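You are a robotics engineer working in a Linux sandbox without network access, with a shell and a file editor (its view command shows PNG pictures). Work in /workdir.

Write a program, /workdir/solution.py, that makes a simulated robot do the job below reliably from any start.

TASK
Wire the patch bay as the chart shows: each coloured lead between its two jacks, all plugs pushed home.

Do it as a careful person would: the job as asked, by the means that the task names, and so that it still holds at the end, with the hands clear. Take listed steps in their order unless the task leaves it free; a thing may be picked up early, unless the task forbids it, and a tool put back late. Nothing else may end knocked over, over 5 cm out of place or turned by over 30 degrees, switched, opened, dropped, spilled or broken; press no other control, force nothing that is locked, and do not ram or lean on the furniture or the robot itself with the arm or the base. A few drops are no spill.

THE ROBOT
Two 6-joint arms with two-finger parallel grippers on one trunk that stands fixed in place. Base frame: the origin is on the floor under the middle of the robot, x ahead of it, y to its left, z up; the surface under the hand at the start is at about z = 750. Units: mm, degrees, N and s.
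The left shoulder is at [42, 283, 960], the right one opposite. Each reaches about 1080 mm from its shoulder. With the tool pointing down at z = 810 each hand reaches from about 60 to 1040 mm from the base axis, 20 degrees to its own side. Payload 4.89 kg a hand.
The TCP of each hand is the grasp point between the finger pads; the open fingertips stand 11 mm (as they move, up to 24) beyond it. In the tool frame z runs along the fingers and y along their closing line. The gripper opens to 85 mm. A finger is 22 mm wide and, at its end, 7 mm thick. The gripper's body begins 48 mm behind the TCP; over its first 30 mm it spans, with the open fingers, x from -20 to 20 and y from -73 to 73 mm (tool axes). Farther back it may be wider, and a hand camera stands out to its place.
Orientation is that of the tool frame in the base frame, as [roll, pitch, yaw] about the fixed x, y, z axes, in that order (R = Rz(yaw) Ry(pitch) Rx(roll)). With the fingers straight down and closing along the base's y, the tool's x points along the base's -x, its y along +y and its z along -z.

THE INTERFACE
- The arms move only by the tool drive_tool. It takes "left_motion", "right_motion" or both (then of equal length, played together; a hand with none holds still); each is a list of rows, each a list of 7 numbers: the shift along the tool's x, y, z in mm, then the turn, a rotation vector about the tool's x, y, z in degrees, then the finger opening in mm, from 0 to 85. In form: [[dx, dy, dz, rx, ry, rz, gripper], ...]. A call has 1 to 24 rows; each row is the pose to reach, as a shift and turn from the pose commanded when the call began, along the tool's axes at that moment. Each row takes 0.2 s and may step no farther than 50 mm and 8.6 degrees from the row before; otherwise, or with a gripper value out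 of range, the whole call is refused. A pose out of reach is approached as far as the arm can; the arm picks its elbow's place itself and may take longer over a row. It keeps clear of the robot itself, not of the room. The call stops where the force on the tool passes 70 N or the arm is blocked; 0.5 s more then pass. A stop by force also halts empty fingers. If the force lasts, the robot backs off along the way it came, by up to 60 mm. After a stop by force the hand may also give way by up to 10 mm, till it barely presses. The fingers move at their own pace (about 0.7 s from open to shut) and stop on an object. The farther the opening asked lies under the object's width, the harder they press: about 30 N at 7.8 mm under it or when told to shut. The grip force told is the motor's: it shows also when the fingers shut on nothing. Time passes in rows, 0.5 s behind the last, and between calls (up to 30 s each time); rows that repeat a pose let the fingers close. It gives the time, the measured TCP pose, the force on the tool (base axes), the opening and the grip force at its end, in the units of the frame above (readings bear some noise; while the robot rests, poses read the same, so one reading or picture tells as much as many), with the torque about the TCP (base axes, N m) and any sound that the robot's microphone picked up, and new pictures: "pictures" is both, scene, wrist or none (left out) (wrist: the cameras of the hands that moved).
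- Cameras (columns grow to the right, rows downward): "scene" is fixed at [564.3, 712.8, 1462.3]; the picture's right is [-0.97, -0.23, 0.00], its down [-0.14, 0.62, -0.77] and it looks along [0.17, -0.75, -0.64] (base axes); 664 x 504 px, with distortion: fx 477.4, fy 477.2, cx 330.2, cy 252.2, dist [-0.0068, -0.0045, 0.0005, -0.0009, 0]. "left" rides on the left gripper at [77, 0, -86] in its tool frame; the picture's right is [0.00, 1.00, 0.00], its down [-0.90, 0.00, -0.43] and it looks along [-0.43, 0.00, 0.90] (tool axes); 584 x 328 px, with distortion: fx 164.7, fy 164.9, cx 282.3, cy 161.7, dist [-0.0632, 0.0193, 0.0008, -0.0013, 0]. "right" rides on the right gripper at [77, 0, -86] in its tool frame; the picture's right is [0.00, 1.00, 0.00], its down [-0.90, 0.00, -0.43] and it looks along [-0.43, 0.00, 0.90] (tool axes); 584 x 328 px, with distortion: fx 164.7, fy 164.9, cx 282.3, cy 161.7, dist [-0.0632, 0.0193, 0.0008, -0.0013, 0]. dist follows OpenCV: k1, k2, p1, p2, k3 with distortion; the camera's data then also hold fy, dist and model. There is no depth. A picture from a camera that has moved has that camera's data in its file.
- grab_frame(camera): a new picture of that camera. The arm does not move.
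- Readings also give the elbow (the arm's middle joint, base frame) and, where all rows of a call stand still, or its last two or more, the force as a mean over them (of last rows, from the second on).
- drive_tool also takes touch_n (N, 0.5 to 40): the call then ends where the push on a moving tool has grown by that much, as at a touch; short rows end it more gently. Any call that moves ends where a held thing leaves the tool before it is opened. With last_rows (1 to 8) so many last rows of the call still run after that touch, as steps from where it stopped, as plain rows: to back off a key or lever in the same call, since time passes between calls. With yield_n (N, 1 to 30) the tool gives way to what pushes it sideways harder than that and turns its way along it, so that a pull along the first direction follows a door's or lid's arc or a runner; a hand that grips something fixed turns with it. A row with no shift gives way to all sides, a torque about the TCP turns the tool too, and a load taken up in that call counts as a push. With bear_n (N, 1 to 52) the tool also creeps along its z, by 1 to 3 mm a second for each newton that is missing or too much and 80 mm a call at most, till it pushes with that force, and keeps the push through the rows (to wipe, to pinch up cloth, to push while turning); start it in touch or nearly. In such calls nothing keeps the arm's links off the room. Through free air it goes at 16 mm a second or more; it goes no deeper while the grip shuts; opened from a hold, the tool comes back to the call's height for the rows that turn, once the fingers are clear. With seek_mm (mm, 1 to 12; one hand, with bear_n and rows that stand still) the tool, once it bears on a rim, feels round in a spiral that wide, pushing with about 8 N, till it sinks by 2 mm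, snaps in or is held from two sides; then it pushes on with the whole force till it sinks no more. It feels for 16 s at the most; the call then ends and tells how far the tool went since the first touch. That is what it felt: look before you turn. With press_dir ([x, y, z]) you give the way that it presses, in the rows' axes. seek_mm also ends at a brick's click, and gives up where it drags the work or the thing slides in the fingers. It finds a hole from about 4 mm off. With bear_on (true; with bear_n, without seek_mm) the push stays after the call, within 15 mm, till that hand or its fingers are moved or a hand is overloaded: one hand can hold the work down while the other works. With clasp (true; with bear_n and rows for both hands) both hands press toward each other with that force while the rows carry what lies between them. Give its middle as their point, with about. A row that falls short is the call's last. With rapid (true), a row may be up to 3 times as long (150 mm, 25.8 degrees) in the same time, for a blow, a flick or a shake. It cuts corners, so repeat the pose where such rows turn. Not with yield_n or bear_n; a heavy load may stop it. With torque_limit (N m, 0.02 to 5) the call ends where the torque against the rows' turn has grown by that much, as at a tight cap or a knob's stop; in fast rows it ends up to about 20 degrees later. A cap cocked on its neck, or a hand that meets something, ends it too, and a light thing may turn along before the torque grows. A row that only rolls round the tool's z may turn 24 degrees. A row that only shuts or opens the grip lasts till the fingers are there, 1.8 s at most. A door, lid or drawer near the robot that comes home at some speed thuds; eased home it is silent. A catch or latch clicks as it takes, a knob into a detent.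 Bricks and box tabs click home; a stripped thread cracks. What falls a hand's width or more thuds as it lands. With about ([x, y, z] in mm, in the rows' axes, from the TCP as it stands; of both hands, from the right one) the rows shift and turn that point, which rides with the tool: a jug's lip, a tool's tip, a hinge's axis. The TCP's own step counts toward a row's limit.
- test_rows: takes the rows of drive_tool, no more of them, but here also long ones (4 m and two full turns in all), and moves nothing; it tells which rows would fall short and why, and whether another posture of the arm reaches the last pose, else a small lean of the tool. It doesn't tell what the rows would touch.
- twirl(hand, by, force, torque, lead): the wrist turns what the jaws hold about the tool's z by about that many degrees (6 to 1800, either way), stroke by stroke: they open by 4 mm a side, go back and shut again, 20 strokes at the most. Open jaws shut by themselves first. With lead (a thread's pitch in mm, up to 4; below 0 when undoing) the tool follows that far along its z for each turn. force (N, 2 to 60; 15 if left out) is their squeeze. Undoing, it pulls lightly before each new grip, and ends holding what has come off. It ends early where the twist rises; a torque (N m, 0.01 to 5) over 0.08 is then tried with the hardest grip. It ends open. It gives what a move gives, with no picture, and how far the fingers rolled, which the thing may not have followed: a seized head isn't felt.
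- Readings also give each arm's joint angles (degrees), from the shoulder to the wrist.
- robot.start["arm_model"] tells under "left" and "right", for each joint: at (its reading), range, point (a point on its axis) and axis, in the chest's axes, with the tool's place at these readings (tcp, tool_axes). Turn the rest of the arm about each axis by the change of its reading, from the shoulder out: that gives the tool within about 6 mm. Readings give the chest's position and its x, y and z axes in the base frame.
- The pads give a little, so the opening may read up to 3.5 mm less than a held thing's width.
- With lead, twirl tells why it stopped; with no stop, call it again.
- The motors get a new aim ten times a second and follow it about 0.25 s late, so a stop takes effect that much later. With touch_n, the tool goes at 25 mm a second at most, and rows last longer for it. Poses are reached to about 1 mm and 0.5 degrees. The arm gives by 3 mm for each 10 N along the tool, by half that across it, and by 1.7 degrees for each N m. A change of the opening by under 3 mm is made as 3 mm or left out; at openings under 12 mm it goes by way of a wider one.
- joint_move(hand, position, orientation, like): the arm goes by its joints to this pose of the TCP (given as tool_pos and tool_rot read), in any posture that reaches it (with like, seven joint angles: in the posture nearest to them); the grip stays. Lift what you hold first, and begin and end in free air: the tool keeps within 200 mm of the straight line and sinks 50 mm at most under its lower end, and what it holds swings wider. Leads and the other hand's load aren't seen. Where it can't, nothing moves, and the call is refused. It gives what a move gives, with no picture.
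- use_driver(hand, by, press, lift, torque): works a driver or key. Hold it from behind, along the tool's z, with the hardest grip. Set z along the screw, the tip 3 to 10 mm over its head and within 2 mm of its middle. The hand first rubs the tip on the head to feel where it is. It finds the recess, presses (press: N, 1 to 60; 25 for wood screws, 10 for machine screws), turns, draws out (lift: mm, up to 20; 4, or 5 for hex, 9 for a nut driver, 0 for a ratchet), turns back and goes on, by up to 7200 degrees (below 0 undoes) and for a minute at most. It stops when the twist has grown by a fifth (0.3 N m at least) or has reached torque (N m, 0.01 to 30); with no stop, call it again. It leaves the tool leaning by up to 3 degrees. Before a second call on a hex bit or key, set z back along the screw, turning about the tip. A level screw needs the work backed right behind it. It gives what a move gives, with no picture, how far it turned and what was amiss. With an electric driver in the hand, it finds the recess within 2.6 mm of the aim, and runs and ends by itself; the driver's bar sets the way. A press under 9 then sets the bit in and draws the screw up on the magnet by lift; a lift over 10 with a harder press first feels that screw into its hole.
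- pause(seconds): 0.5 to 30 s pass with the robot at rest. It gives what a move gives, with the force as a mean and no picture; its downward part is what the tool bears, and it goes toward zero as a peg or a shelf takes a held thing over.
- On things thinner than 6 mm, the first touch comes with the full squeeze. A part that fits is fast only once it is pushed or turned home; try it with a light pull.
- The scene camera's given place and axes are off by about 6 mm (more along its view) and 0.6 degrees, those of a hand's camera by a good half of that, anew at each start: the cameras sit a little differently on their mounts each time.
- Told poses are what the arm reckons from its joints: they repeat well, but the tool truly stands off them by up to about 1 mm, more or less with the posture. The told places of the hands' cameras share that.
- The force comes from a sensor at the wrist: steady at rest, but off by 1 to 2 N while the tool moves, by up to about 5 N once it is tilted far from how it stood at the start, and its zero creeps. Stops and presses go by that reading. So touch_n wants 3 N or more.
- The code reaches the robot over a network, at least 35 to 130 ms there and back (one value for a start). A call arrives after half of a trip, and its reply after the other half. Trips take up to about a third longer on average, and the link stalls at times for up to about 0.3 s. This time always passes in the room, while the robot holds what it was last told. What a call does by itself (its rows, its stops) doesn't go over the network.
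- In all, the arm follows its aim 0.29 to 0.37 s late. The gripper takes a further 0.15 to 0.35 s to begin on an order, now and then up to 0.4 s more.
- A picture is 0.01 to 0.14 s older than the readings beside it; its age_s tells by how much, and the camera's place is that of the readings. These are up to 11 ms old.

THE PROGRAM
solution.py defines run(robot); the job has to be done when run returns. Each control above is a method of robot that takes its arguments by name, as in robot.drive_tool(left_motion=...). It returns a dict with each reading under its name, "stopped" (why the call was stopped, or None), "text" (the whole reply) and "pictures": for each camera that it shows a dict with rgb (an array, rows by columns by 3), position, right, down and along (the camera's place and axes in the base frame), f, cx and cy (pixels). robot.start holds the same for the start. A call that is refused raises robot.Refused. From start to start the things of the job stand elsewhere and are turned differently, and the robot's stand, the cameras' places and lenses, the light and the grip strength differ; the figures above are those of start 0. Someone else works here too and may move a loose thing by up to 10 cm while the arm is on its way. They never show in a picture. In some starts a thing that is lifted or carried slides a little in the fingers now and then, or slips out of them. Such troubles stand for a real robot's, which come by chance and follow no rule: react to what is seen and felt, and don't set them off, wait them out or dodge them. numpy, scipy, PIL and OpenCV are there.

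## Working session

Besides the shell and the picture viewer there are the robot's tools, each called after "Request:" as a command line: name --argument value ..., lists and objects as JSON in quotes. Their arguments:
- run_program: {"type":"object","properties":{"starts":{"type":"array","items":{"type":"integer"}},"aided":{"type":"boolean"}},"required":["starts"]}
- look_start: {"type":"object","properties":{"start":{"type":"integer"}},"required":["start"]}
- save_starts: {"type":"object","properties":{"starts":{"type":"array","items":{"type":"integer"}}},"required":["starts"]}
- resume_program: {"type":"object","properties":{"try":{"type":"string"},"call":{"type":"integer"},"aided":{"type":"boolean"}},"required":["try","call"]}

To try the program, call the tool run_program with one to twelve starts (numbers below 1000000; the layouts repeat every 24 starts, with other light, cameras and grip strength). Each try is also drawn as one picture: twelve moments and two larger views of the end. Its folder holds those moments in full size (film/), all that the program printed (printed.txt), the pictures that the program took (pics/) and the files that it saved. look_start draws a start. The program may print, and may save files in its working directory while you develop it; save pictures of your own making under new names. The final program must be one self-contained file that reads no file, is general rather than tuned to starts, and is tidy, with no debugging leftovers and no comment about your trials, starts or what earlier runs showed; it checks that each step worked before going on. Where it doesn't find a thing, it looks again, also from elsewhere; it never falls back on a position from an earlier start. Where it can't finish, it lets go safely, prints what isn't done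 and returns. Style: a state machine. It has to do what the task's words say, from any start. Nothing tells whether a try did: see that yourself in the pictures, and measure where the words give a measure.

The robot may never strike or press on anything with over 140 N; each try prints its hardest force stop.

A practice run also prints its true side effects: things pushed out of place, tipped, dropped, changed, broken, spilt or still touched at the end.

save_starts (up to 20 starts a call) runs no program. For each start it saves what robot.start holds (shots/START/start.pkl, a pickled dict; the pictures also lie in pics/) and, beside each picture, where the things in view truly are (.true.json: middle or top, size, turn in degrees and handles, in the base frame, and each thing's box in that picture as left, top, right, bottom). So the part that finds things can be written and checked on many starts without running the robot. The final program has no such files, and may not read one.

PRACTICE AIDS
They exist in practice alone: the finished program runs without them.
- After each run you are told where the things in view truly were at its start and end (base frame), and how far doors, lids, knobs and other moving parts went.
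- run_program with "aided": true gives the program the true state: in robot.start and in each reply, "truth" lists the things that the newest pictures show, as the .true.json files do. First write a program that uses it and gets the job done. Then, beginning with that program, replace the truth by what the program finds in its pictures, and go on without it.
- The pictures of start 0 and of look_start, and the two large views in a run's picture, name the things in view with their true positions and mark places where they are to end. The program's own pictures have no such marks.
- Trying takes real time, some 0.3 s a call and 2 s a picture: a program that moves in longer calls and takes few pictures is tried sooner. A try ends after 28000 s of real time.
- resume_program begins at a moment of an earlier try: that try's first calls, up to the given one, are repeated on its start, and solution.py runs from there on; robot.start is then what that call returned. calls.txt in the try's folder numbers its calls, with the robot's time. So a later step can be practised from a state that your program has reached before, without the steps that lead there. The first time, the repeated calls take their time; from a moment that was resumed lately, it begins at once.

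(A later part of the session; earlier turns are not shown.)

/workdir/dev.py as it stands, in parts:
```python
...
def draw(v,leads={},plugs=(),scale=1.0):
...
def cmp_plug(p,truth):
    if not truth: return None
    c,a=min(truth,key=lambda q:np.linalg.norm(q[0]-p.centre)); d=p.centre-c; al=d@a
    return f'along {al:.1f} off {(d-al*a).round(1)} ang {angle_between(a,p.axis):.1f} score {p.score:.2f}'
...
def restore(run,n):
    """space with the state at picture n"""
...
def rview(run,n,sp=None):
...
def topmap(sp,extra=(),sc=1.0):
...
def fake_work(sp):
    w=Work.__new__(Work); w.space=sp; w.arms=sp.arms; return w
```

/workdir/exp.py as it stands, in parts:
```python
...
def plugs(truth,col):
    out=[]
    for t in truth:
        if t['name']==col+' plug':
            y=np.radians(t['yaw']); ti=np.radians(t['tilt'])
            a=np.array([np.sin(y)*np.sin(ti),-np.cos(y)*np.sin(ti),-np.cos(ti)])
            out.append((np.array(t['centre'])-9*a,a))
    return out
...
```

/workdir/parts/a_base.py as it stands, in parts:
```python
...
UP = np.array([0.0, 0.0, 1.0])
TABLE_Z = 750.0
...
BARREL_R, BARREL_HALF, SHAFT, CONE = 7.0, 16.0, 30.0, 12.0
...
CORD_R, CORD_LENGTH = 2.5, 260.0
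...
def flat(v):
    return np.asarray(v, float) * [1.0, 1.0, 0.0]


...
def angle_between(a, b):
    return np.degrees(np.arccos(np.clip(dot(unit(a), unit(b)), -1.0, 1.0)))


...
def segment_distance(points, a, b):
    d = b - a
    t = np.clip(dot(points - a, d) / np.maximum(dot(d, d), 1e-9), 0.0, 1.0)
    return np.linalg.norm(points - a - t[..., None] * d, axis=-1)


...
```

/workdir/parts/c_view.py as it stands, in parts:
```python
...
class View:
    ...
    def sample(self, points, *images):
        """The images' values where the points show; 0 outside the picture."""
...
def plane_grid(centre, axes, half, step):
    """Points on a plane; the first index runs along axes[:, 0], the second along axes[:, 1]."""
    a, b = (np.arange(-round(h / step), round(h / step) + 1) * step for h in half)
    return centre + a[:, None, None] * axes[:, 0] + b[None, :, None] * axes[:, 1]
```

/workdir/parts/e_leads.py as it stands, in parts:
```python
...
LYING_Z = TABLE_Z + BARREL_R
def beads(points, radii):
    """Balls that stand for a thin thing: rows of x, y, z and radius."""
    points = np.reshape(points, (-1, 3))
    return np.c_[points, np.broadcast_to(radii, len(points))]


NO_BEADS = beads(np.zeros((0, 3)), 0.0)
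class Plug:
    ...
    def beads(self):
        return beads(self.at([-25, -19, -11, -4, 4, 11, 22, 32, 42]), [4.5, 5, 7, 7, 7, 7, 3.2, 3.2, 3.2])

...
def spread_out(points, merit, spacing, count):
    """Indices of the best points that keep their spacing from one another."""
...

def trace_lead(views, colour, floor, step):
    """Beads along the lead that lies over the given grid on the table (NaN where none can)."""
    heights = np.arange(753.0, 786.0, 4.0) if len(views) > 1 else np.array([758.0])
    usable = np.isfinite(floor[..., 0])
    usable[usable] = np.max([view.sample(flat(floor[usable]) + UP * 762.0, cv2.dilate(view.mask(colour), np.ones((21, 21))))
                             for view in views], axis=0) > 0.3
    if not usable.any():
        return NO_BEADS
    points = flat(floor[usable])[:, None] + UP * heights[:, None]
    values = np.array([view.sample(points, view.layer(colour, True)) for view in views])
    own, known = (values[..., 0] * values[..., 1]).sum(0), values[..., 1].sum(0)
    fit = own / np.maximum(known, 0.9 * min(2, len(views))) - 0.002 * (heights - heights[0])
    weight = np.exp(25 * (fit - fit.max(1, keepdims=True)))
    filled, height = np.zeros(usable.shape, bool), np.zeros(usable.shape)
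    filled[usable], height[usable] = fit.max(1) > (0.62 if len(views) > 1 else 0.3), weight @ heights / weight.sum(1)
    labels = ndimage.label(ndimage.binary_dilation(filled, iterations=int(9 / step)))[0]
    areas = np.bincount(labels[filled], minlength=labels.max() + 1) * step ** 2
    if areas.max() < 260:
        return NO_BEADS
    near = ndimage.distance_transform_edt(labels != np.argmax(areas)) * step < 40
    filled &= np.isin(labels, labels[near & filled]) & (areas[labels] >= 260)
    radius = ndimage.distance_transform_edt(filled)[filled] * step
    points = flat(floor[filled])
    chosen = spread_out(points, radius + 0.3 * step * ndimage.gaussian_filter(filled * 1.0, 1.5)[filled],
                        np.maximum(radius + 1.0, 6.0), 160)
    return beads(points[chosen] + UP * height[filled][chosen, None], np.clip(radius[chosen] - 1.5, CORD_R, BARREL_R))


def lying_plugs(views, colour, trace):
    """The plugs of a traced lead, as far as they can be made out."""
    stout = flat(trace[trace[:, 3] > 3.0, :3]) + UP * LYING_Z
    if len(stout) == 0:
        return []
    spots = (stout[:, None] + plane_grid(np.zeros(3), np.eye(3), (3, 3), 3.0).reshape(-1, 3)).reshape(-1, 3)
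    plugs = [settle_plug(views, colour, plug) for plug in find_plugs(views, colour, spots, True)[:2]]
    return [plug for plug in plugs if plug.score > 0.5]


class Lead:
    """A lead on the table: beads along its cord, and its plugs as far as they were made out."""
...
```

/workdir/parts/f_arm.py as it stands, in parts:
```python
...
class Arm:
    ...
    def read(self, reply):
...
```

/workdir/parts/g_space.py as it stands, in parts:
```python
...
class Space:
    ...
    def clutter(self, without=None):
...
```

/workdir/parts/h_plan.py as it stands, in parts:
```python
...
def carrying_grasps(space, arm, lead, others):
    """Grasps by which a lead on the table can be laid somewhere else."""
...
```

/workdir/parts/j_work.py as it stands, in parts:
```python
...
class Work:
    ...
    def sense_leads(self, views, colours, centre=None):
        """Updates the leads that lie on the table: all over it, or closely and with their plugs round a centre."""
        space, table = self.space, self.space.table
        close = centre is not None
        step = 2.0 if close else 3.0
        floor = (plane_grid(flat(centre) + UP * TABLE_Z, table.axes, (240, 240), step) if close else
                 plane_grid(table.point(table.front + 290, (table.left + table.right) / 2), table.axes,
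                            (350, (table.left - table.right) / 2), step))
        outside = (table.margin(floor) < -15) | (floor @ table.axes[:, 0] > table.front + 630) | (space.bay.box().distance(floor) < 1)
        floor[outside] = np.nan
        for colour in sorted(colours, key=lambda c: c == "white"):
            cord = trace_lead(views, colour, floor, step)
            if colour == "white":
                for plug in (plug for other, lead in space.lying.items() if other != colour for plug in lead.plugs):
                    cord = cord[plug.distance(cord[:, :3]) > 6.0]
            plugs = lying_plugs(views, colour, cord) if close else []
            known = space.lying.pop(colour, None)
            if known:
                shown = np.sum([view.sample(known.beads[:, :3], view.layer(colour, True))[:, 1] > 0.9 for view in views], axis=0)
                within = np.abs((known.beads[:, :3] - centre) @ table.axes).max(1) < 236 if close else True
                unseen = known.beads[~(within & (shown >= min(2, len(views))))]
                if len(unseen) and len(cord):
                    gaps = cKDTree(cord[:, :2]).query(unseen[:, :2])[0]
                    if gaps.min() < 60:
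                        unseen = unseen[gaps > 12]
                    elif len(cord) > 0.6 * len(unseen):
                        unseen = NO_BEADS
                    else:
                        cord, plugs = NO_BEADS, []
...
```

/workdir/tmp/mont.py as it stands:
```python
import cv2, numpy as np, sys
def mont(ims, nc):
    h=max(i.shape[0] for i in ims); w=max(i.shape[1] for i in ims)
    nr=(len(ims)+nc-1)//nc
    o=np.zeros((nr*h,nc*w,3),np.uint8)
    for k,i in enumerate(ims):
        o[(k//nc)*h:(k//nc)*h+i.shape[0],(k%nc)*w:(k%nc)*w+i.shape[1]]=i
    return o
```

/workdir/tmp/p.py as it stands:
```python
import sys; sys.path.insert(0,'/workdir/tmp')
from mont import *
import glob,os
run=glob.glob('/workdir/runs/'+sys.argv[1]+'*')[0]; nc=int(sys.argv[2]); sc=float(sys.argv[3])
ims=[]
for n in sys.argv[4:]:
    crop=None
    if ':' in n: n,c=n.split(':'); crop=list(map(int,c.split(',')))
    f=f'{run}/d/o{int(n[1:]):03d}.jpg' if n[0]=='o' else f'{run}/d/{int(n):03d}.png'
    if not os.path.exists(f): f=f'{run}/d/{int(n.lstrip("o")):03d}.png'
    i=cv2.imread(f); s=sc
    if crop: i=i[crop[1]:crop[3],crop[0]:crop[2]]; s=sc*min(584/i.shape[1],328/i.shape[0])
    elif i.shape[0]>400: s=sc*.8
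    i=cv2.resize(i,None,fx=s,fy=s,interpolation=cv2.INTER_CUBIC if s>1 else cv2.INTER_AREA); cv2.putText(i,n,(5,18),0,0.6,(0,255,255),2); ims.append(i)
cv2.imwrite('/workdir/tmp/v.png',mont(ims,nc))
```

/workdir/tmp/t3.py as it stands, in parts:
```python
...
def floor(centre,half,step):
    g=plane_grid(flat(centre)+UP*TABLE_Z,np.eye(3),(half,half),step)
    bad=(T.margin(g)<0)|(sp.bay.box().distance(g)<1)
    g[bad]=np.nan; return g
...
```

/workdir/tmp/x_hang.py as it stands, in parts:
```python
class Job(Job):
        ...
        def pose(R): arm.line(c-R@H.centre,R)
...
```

```bash
cd /workdir && python3 - <<'E'
f='parts/e_leads.py'; s=open(f).read()
a=s.index("def trace_lead("); b=s.index("def lying_plugs")
s=s[:a]+'''def trace_lead(views, colour, floor, step):
    """Beads along the lead that shows over a grid just above the table (NaN where none can lie)."""
    heights, usable = np.arange(TABLE_Z + CORD_R, TABLE_Z + 42.0, 1.5), np.isfinite(floor[..., 0])
    middle, found = floor[usable].mean(0), NO_BEADS
    for view in sorted(views, key=lambda v: angle_between(v.pose()[0] - middle, UP)):
        eye, fit = view.pose()[0], np.zeros(usable.shape)
        fit[usable] = view.sample(floor[usable], view.layer(colour, True)).prod(-1)
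        filled = ndimage.binary_opening(fit > 0.3, np.ones((2, 2))) if step < 3 else fit > 0.3
        if not filled.any():
            continue
        radius = (ndimage.distance_transform_edt(filled) - 0.5) * step
        merit = radius + 6.0 * ndimage.gaussian_filter(fit, 2.5 / step)
        ridge = filled & (merit > ndimage.maximum_filter(merit, 3) - 1.2)
        chosen = spread_out(floor[ridge], merit[ridge], np.maximum(radius[ridge] + 1.5, 6.5), 200)
        spots, radii = floor[ridge][chosen], np.clip(radius[ridge][chosen] - 1.0, CORD_R, BARREL_R)
        rays = eye + (spots - eye)[:, None] * ((heights - eye[2]) / (middle[2] - eye[2]))[:, None]
        agreement, known = np.zeros((2,) + rays.shape[:2])
        for other in views:
            if other is not view:
                layer = other.layer(colour, True)
                own, shown = np.moveaxis(other.sample(rays, cv2.GaussianBlur(layer, (0, 0), 0.8)), -1, 0)
                agreement, known = agreement + own * shown, known + shown
        agreement = (agreement + 0.25 * 0.3) / (known + 0.25)
        neighbours = np.exp(-0.5 * (np.linalg.norm(spots[:, None] - spots, axis=-1) / 9.0) ** 2)
        smooth = neighbours @ agreement / neighbours.sum(1, keepdims=True) - 0.003 * np.abs(heights - LYING_Z)
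        best = np.arange(len(spots)), np.argmax(smooth, axis=1)
        new = beads(rays[best], radii)
        explained = segment_distance(found[:, None, :3], rays[:, 0], rays[:, -1]) < found[:, 3:] + 4.0
        found = np.concatenate([found, new[(agreement[best] > 0.2) & ~explained.any(0)]])
    if len(found) == 0:
        return found
    gaps = np.linalg.norm(found[:, None, :3] - found[:, :3], axis=-1)
    labels = csgraph.connected_components(gaps < 20.0)[1]
    sizes = np.bincount(labels, found[:, 3] / CORD_R)
    near = gaps[labels == np.argmax(sizes)].min(0) < 55.0
    return found[np.isin(labels, labels[near]) & (sizes[labels] > 6.5)]


'''+s[b:]
s=s.replace("trace[trace[:, 3] > 3.0, :3]","trace[trace[:, 3] > 3.5, :3]")
open(f,'w').write(s)
f='parts/j_work.py'; s=open(f).read()
s=s.replace("plane_grid(flat(centre) + UP * TABLE_Z, table.axes, (240, 240), step)","plane_grid(flat(centre) + UP * LYING_Z, table.axes, (240, 240), step)")
s=s.replace("(table.left + table.right) / 2), table.axes,\n","(table.left + table.right) / 2, BARREL_R), table.axes,\n")
s=s.replace("step = 2.0 if close else 3.0","step = 1.5 if close else 3.0")
s=s.replace("(shown >= min(2, len(views)))","(shown > 0)")
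open(f,'w').write(s)
E
cat > tmp/t7.py <<'E'
from dev import *
from exp import plugs
ims=[]
for run,ns,c in (('010_start14',(39,40,41),'blue'),('010_start14',(44,45,46),'blue'),('010_start14',(64,65,66),'yellow'),('010_start14',(133,134,135),'white')):
    sp=restore(run,ns[0]); w=fake_work(sp); vs=[]
    todo=[k for k in W if k not in sp.seated.values()]
    for n in ns:
        vs.append(rview(run,n,sp)); t=time.time(); w.sense_leads(vs,todo,sp.lying[c].middle)
    print(c,round(time.time()-t,2),{k:(len(l.cord),len(l.plugs)) for k,l in sp.lying.items()},[len(carrying_grasps(sp,a,sp.lying[c],sp.clutter(c))) for a in sp.arms])
    for p in sp.lying[c].plugs: print('  ',cmp_plug(p,plugs(vs[0].truth,c)))
    print('   z',sp.lying[c].cord[:,2].round().astype(int).tolist(),'r',sp.lying[c].cord[:,3].round().astype(int).tolist())
    m=sp.lying[c].middle; top=topmap(sp,sc=1.5); q=m@sp.table.axes; x,y=int((sp.table.left+30-q[1])*1.5),int((sp.table.front+680-q[0])*1.5)
    ims+=[draw(vs[-1],sp.lying),cv2.copyMakeBorder(top,300,300,300,300,0)[y+300-164:y+300+164,x+8:x+592]]
cv2.imwrite('tmp/v.png',mont(ims,2))
E
./py tmp/t7.py
```

```text
blue 0.9 {'blue': (24, 2), 'yellow': (22, 2), 'green': (40, 0), 'purple': (23, 2), 'orange': (36, 0), 'white': (41, 0)} [0, 8]
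   along -0.5 off [ 0.1  0.3 -0. ] ang 0.8 score 0.99
   along -0.8 off [ 0.1  0.1 -0. ] ang 2.0 score 0.97
   z [774, 770, 768, 757, 774, 762, 757, 776, 775, 775, 776, 756, 754, 756, 756, 758, 756, 768, 754, 752, 754, 754, 774, 752] r [3, 3, 3, 3, 3, 3, 3, 2, 2, 2, 2, 2, 3, 2, 3, 2, 2, 2, 2, 2, 2, 2, 2, 2]
blue 0.57 {'blue': (19, 2), 'yellow': (43, 0), 'green': (40, 0), 'purple': (19, 1), 'orange': (36, 0), 'white': (41, 0)} [5, 4]
   along 18.1 off [-0.4  0.1  0.2] ang 177.5 score 0.74
   along 18.5 off [-1.2  0.8  0. ] ang 177.6 score 0.62
   z [757, 758, 776, 758, 781, 786, 786, 787, 776, 787, 754, 756, 754, 754, 754, 774, 764, 776, 760] r [6, 5, 4, 4, 3, 3, 3, 3, 3, 2, 2, 2, 2, 2, 2, 4, 3, 2, 3]
yellow 0.83 {'blue': (25, 0), 'yellow': (23, 2), 'green': (40, 0), 'purple': (20, 0), 'orange': (38, 0), 'white': (38, 0)} [0, 9]
   along -1.0 off [ 0.   0.8 -0. ] ang 1.8 score 0.88
   along 0.2 off [0.  0.5 0. ] ang 1.7 score 0.84
   z [776, 772, 770, 758, 776, 776, 774, 762, 760, 768, 757, 757, 757, 756, 764, 775, 774, 757, 756, 757, 760, 757, 756] r [4, 4, 4, 4, 4, 4, 4, 4, 4, 4, 4, 4, 4, 4, 4, 3, 3, 3, 3, 3, 3, 3, 3]
white 0.75 {'blue': (25, 0), 'purple': (42, 0), 'orange': (20, 1), 'white': (26, 2)} [49, 30]
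   along 1.1 off [0.1 1.2 2.2] ang 0.6 score 0.76
   along 0.8 off [0.  0.1 1.9] ang 1.1 score 0.71
   z [776, 776, 774, 768, 760, 758, 778, 757, 778, 760, 756, 778, 757, 756, 758, 754, 766, 754, 763, 776, 756, 762, 757, 769, 769, 774] r [2, 2, 2, 2, 2, 2, 2, 2, 2, 2, 2, 2, 2, 2, 2, 2, 2, 2, 2, 2, 2, 2, 2, 2, 2, 2]
```

View /workdir/tmp/v.png

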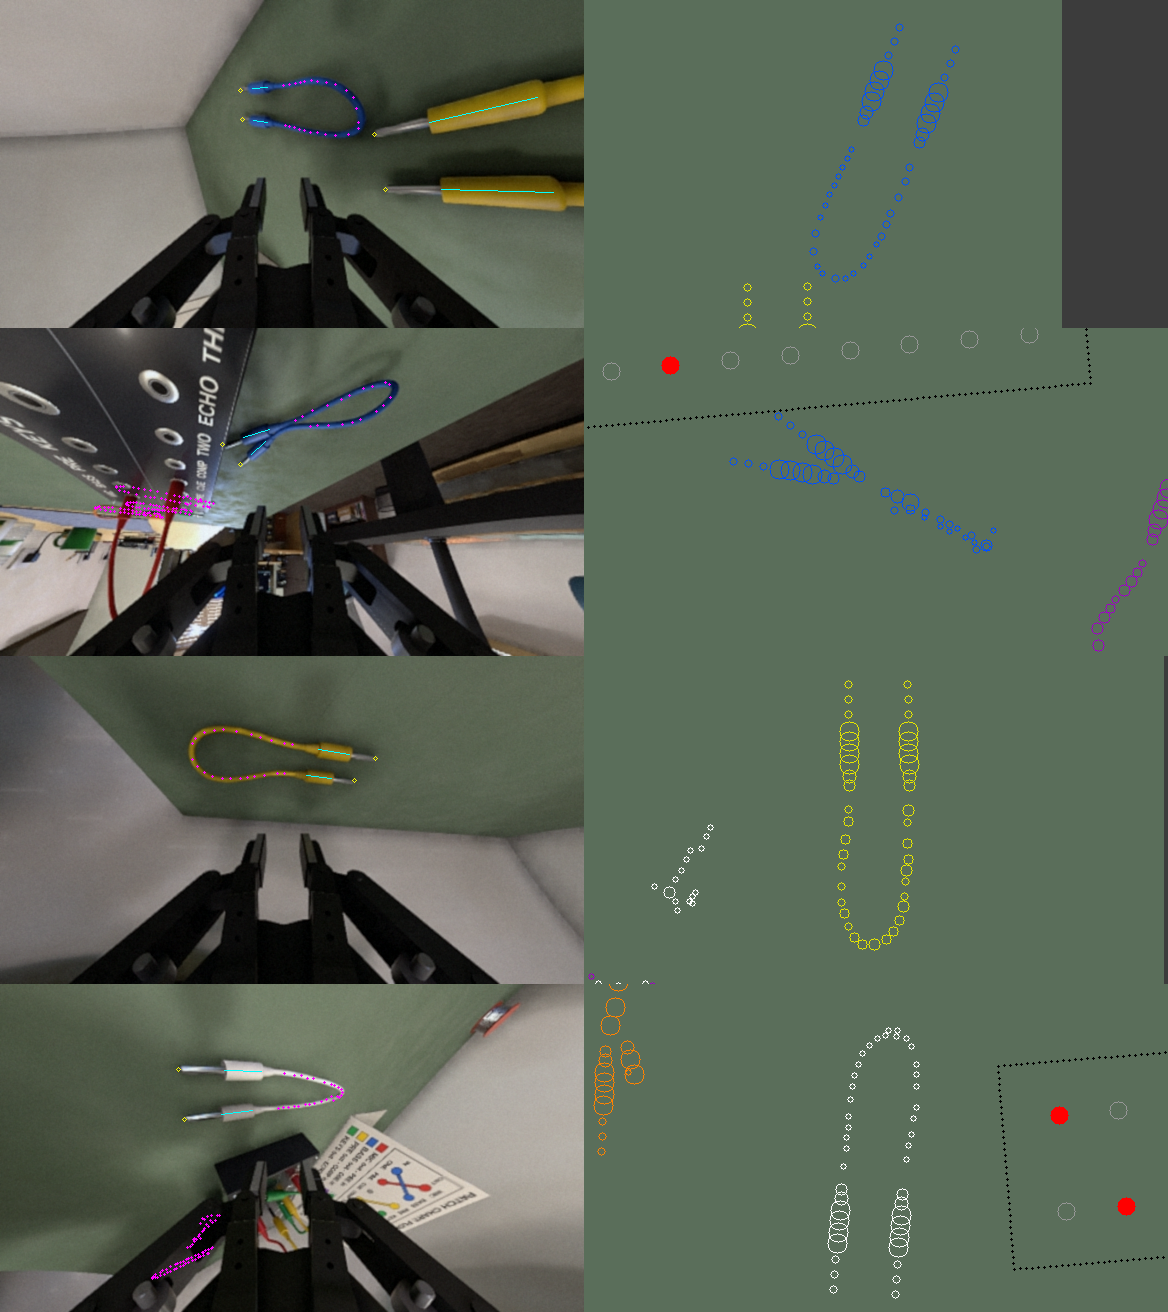

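```bash
cd /workdir && grep -c "no free way" runs/010*/log.txt; grep -B3 "no free way" runs/010*/log.txt | grep route | cut -c1-200 | head -20; python3 tmp/p.py 010_start14 2 1 o91 o92 93 94:220,150,460,300 98 102
```

```text
runs/010_start0/log.txt:0
runs/010_start14/log.txt:1
runs/010_start14/log.txt-[ 220.2 c105 p30]     route left (0, 3, 15, 1) [[1.3, 0.2], [5145.6, 1031.6], [0.7, 0.3]]
```

View /workdir/tmp/v.png

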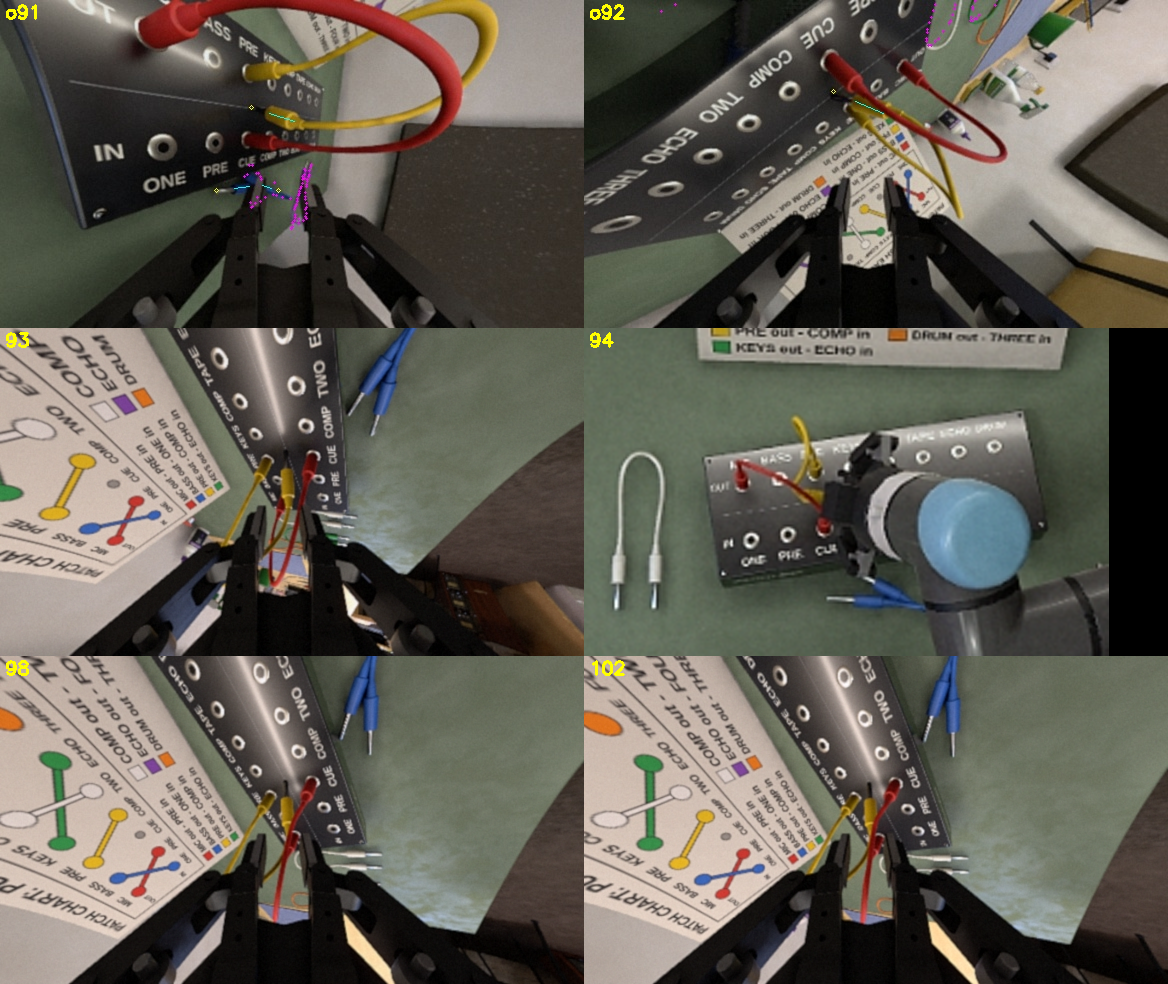

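```bash
cd /workdir && tmp/lg 010_start0 70 1150 150 | grep -v -E "second \[|direct|STATE take" | head -120
```

```text
[ 72.8 c31 p13] align [ 2. -9. 0.] 0.088
[ 72.8 c32 p14] fixtures: bay [ 857. -104. 802.] -103.7 0.06
[ 72.8 c32 p14] STATE find_lead red
[ 88.7 c39 p17] move 5.0
[ 88.7 c39 p17] STATE move_lead red
[ 88.7 c39 p17] grasp left cord 70 False 3.1 [720. 143. 777.] to [668. 113. 792.]
[ 104.8 c44 p18] width 4.0 29.7 [-0. 0.1 0.4] [-0.6 0.6 0.3]
[ 118.0 c52 p19] STATE find_lead red
[ 128.9 c58 p22] move 5.0
[ 128.9 c58 p22] STATE move_lead red
[ 128.9 c58 p22] grasp left cord 70 False 3.1 [695. 155. 761.] to [680. 128. 779.]
[ 141.1 c64 p23] width 4.0 29.9 [-0.1 0.6 -0.4] [ 0.3 0.2 -0.1]
[ 153.8 c72 p24] STATE find_lead red
[ 164.9 c78 p27] move 4.9
[ 164.9 c78 p27] STATE move_lead red
[ 164.9 c78 p27] grasp left cord 70 False 3.1 [661. 102. 759.] to [643. 98. 779.]
[ 180.7 c85 p28] width 4.0 29.8 [-0.2 0. -0.2] [ 0. -0.3 0.6]
[ 193.3 c93 p29] STATE find_lead red
[ 214.6 c103 p33] last look [0.3 0.4 0.1] 1.4 0.78 | TRUE along 17.9 off [-1.3 -0.6 2.6] ang 169.4
[ 221.7 c107 p33] width 13.9 29.3 [-0.9 0.3 -2. ] [ 1.3 -0.8 2.8]
[ 245.2 c122 p36] peck 0 0 0.3
[ 254.7 c130 p36] peck 1 0 8.4
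[ 282.9 c154 p37] STATE find_second red
[ 299.4 c161 p40] second plan 1.3 right 35.0 0.0 28.0 leans [-47.0, -47.0, -47.0, -47.0] [[-20.0, -32.0], [0.0, -48.0], [20.0, -64.0], [40.0, -64.0]
[ 304.6 c163 p41] last look [ 0.1 -0. 0.2] 0.6 0.83 | TRUE along 0.7 off [0.3 1.9 0.1] ang 3.4
[ 309.8 c165 p41] width 13.9 29.8 [ 0.1 -0.5 0.2] [ 0.6 -1. 3. ]
[ 326.8 c179 p43] peck 0 0 11.7
[ 342.4 c193 p45] fixtures: bay [ 857. -104. 802.] -103.7 0.016
[ 342.4 c193 p45] STATE find_lead blue
[ 356.8 c200 p48] move inf
[ 356.8 c200 p48] SETBACK the lead cannot be taken hold of
[ 356.8 c201 p49] fixtures: bay [ 857. -104. 802.] -103.7 0.054
[ 356.8 c201 p49] STATE find_lead blue
[ 371.6 c207 p52] move inf
[ 371.6 c207 p52] SETBACK the lead cannot be taken hold of
[ 371.6 c208 p53] fixtures: bay [ 857. -104. 802.] -103.7 0.053
[ 371.6 c208 p53] STATE find_lead blue
[ 389.3 c215 p56] move inf
[ 389.3 c215 p56] SETBACK the lead cannot be taken hold of
[ 389.3 c216 p57] fixtures: bay [ 857. -104. 802.] -103.7 0.051
[ 389.3 c216 p57] STATE find_lead blue
[ 402.8 c222 p60] move inf
[ 402.8 c222 p60] SETBACK the lead cannot be taken hold of
[ 402.8 c223 p61] fixtures: bay [ 857. -104. 802.] -103.7 0.044
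[ 402.8 c223 p61] STATE find_lead blue
[ 416.7 c229 p64] move inf
[ 416.7 c229 p64] SETBACK the lead cannot be taken hold of
[ 416.7 c230 p65] fixtures: bay [ 857. -104. 802.] -103.7 0.054
[ 416.7 c230 p65] STATE find_lead yellow
[ 430.2 c236 p68] move 8.0
[ 430.2 c236 p68] STATE move_lead yellow
[ 430.2 c236 p68] grasp right cord 55 False 5.5 [ 697. -515. 756.] to [ 634. -279. 778.]
[ 444.5 c242 p69] width 3.6 29.9 [-0.4 -0.1 -0.5] [-0.7 2.3 -1.5]
[ 461.1 c250 p70] STATE find_lead yellow
[ 477.4 c258 p74] last look [-0. 1.2 0. ] 1.3 0.9 | TRUE along 2.4 off [0.7 0. 0. ] ang 1.4
[ 483.6 c260 p74] width 13.9 29.9 [ 0.1 -0.1 0.3] [ 1.1 -0.8 2. ]
[ 510.6 c277 p77] peck 0 0 12.6
[ 528.5 c292 p78] STATE find_second yellow
[ 559.9 c305 p83] SETBACK the loose plug cannot be brought to its jack
[ 559.9 c306 p84] fixtures: bay [ 857. -104. 802.] -103.7 0.05
[ 559.9 c306 p84] STATE find_second yellow
[ 569.3 c310 p86] SETBACK the loose plug cannot be brought to its jack
[ 569.3 c311 p87] fixtures: bay [ 857. -104. 802.] -103.7 0.041
[ 569.3 c311 p87] STATE find_second yellow
[ 576.0 c315 p89] SETBACK the loose plug cannot be brought to its jack
[ 576.0 c316 p90] fixtures: bay [ 857. -104. 802.] -103.7 0.048
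[ 576.0 c316 p90] STATE find_second yellow
[ 580.6 c320 p92] SETBACK the loose plug cannot be brought to its jack
[ 580.6 c321 p93] fixtures: bay [ 857. -104. 802.] -103.7 0.051
[ 580.6 c321 p93] STATE find_second yellow
[ 587.9 c325 p95] SETBACK the loose plug cannot be brought to its jack
[ 587.9 c326 p96] fixtures: bay [ 857. -104. 802.] -103.7 0.046
[ 587.9 c326 p96] STATE find_lead green
[ 604.2 c333 p99] move 3.5
[ 604.2 c333 p99] STATE move_lead green
[ 604.2 c333 p99] grasp left plug 58 True 0.9 [801. 235. 757.] to [642. 318. 778.]
[ 615.9 c336 p100] last look [ 1.3 -1.8 0. ] 0.5 0.89 | TRUE along -2.9 off [-0. -1.1 -0. ] ang 0.5
[ 621.2 c338 p100] width 13.9 29.5 [-0.2 -0.2 -0.3] [ 0.3 -1. -1.1]
[ 637.6 c346 p101] STATE find_lead green
[ 658.3 c355 p105] last look [1.3 2.8 0. ] 0.4 0.94 | TRUE along 2.2 off [ 0.8 -0. 0. ] ang 1.2
[ 663.6 c357 p105] width 13.9 29.3 [ 0.2 -0.1 0.2] [ 1.9 -1.2 3.6]
[ 690.9 c372 p108] peck 0 0 12.1
[ 708.8 c387 p109] STATE find_second green
[ 722.9 c394 p112] SETBACK the loose plug cannot be brought to its jack
[ 722.9 c395 p113] fixtures: bay [ 857. -104. 802.] -103.7 0.037
[ 722.9 c395 p113] STATE find_second green
[ 734.3 c401 p116] SETBACK the loose plug cannot be brought to its jack
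[ 734.3 c402 p117] fixtures: bay [ 859. -104. 802.] -102.7 0.015
[ 734.3 c402 p117] STATE find_second green
[ 740.2 c406 p119] SETBACK the loose plug cannot be brought to its jack
[ 740.2 c407 p120] fixtures: bay [ 859. -104. 802.] -102.7 0.03
[ 740.2 c407 p120] STATE find_second green
[ 747.4 c411 p122] SETBACK the loose plug cannot be brought to its jack
[ 747.4 c412 p123] fixtures: bay [ 857. -104. 802.] -103.7 0.038
[ 747.4 c412 p123] STATE find_second green
[ 753.3 c416 p125] SETBACK the loose plug cannot be brought to its jack
[ 753.3 c417 p126] fixtures: bay [ 859. -104. 802.] -102.7 0.016
[ 753.3 c417 p126] STATE find_lead white
[ 767.4 c423 p129] move inf
[ 767.4 c423 p129] SETBACK the lead cannot be taken hold of
[ 767.4 c424 p130] fixtures: bay [1161. -436. 802.] -47.7 0.008
[ 767.4 c424 p130] STATE find_lead white
[ 794.2 c434 p133] move inf
[ 794.2 c434 p133] SETBACK the lead cannot be taken hold of
[ 794.2 c435 p134] fixtures: bay [ 857. -102. 802.] -102.7 0.012
[ 794.2 c435 p134] STATE find_lead white
[ 804.8 c441 p137] move inf
[ 804.8 c441 p137] SETBACK the lead cannot be taken hold of
[ 804.8 c442 p138] fixtures: bay [ 857. -102. 802.] -102.7 0.032
[ 804.8 c442 p138] STATE find_lead white
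[ 816.7 c448 p141] move inf
[ 816.7 c448 p141] SETBACK the lead cannot be taken hold of
[ 816.7 c449 p142] fixtures: bay [ 857. -102. 802.] -102.7 0.032
[ 816.7 c449 p142] STATE find_lead white
[ 829.2 c455 p145] move inf
[ 829.2 c455 p145] SETBACK the lead cannot be taken hold of
[ 829.2 c456 p146] fixtures: bay [ 857. -102. 802.] -102.7 0.032
[ 829.2 c456 p146] STATE find_lead purple
[ 841.6 c462 p149] move 5.0
[ 841.6 c462 p149] STATE move_lead purple
```

View /workdir/runs/010_start0/film.png

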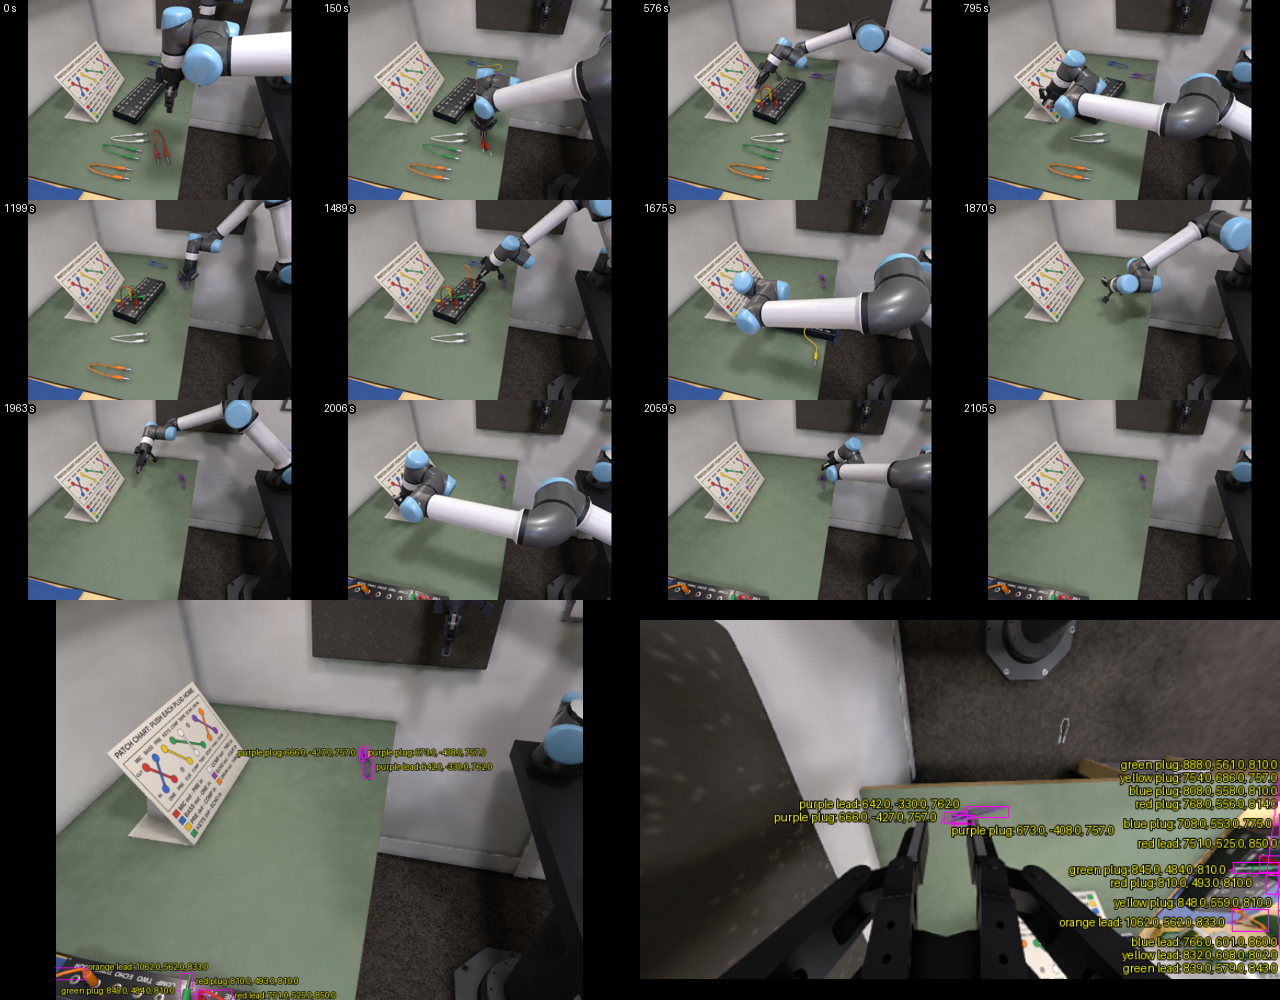

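```bash
cd /workdir; ls; wc -l parts/*
```

```text
__pycache__
build.py
dev.py
devhead.py
exp.py
kin.py
lib0.py
parts
pics
py
runs
shots
solution.py
start0
tmp
   194 parts/a_base.py
    78 parts/b_hand.py
   138 parts/c_view.py
   216 parts/d_room.py
   227 parts/e_leads.py
   114 parts/f_arm.py
   221 parts/g_space.py
   294 parts/h_plan.py
    92 parts/i_seat.py
   142 parts/j_work.py
   300 parts/k_job.py
  2016 total
```

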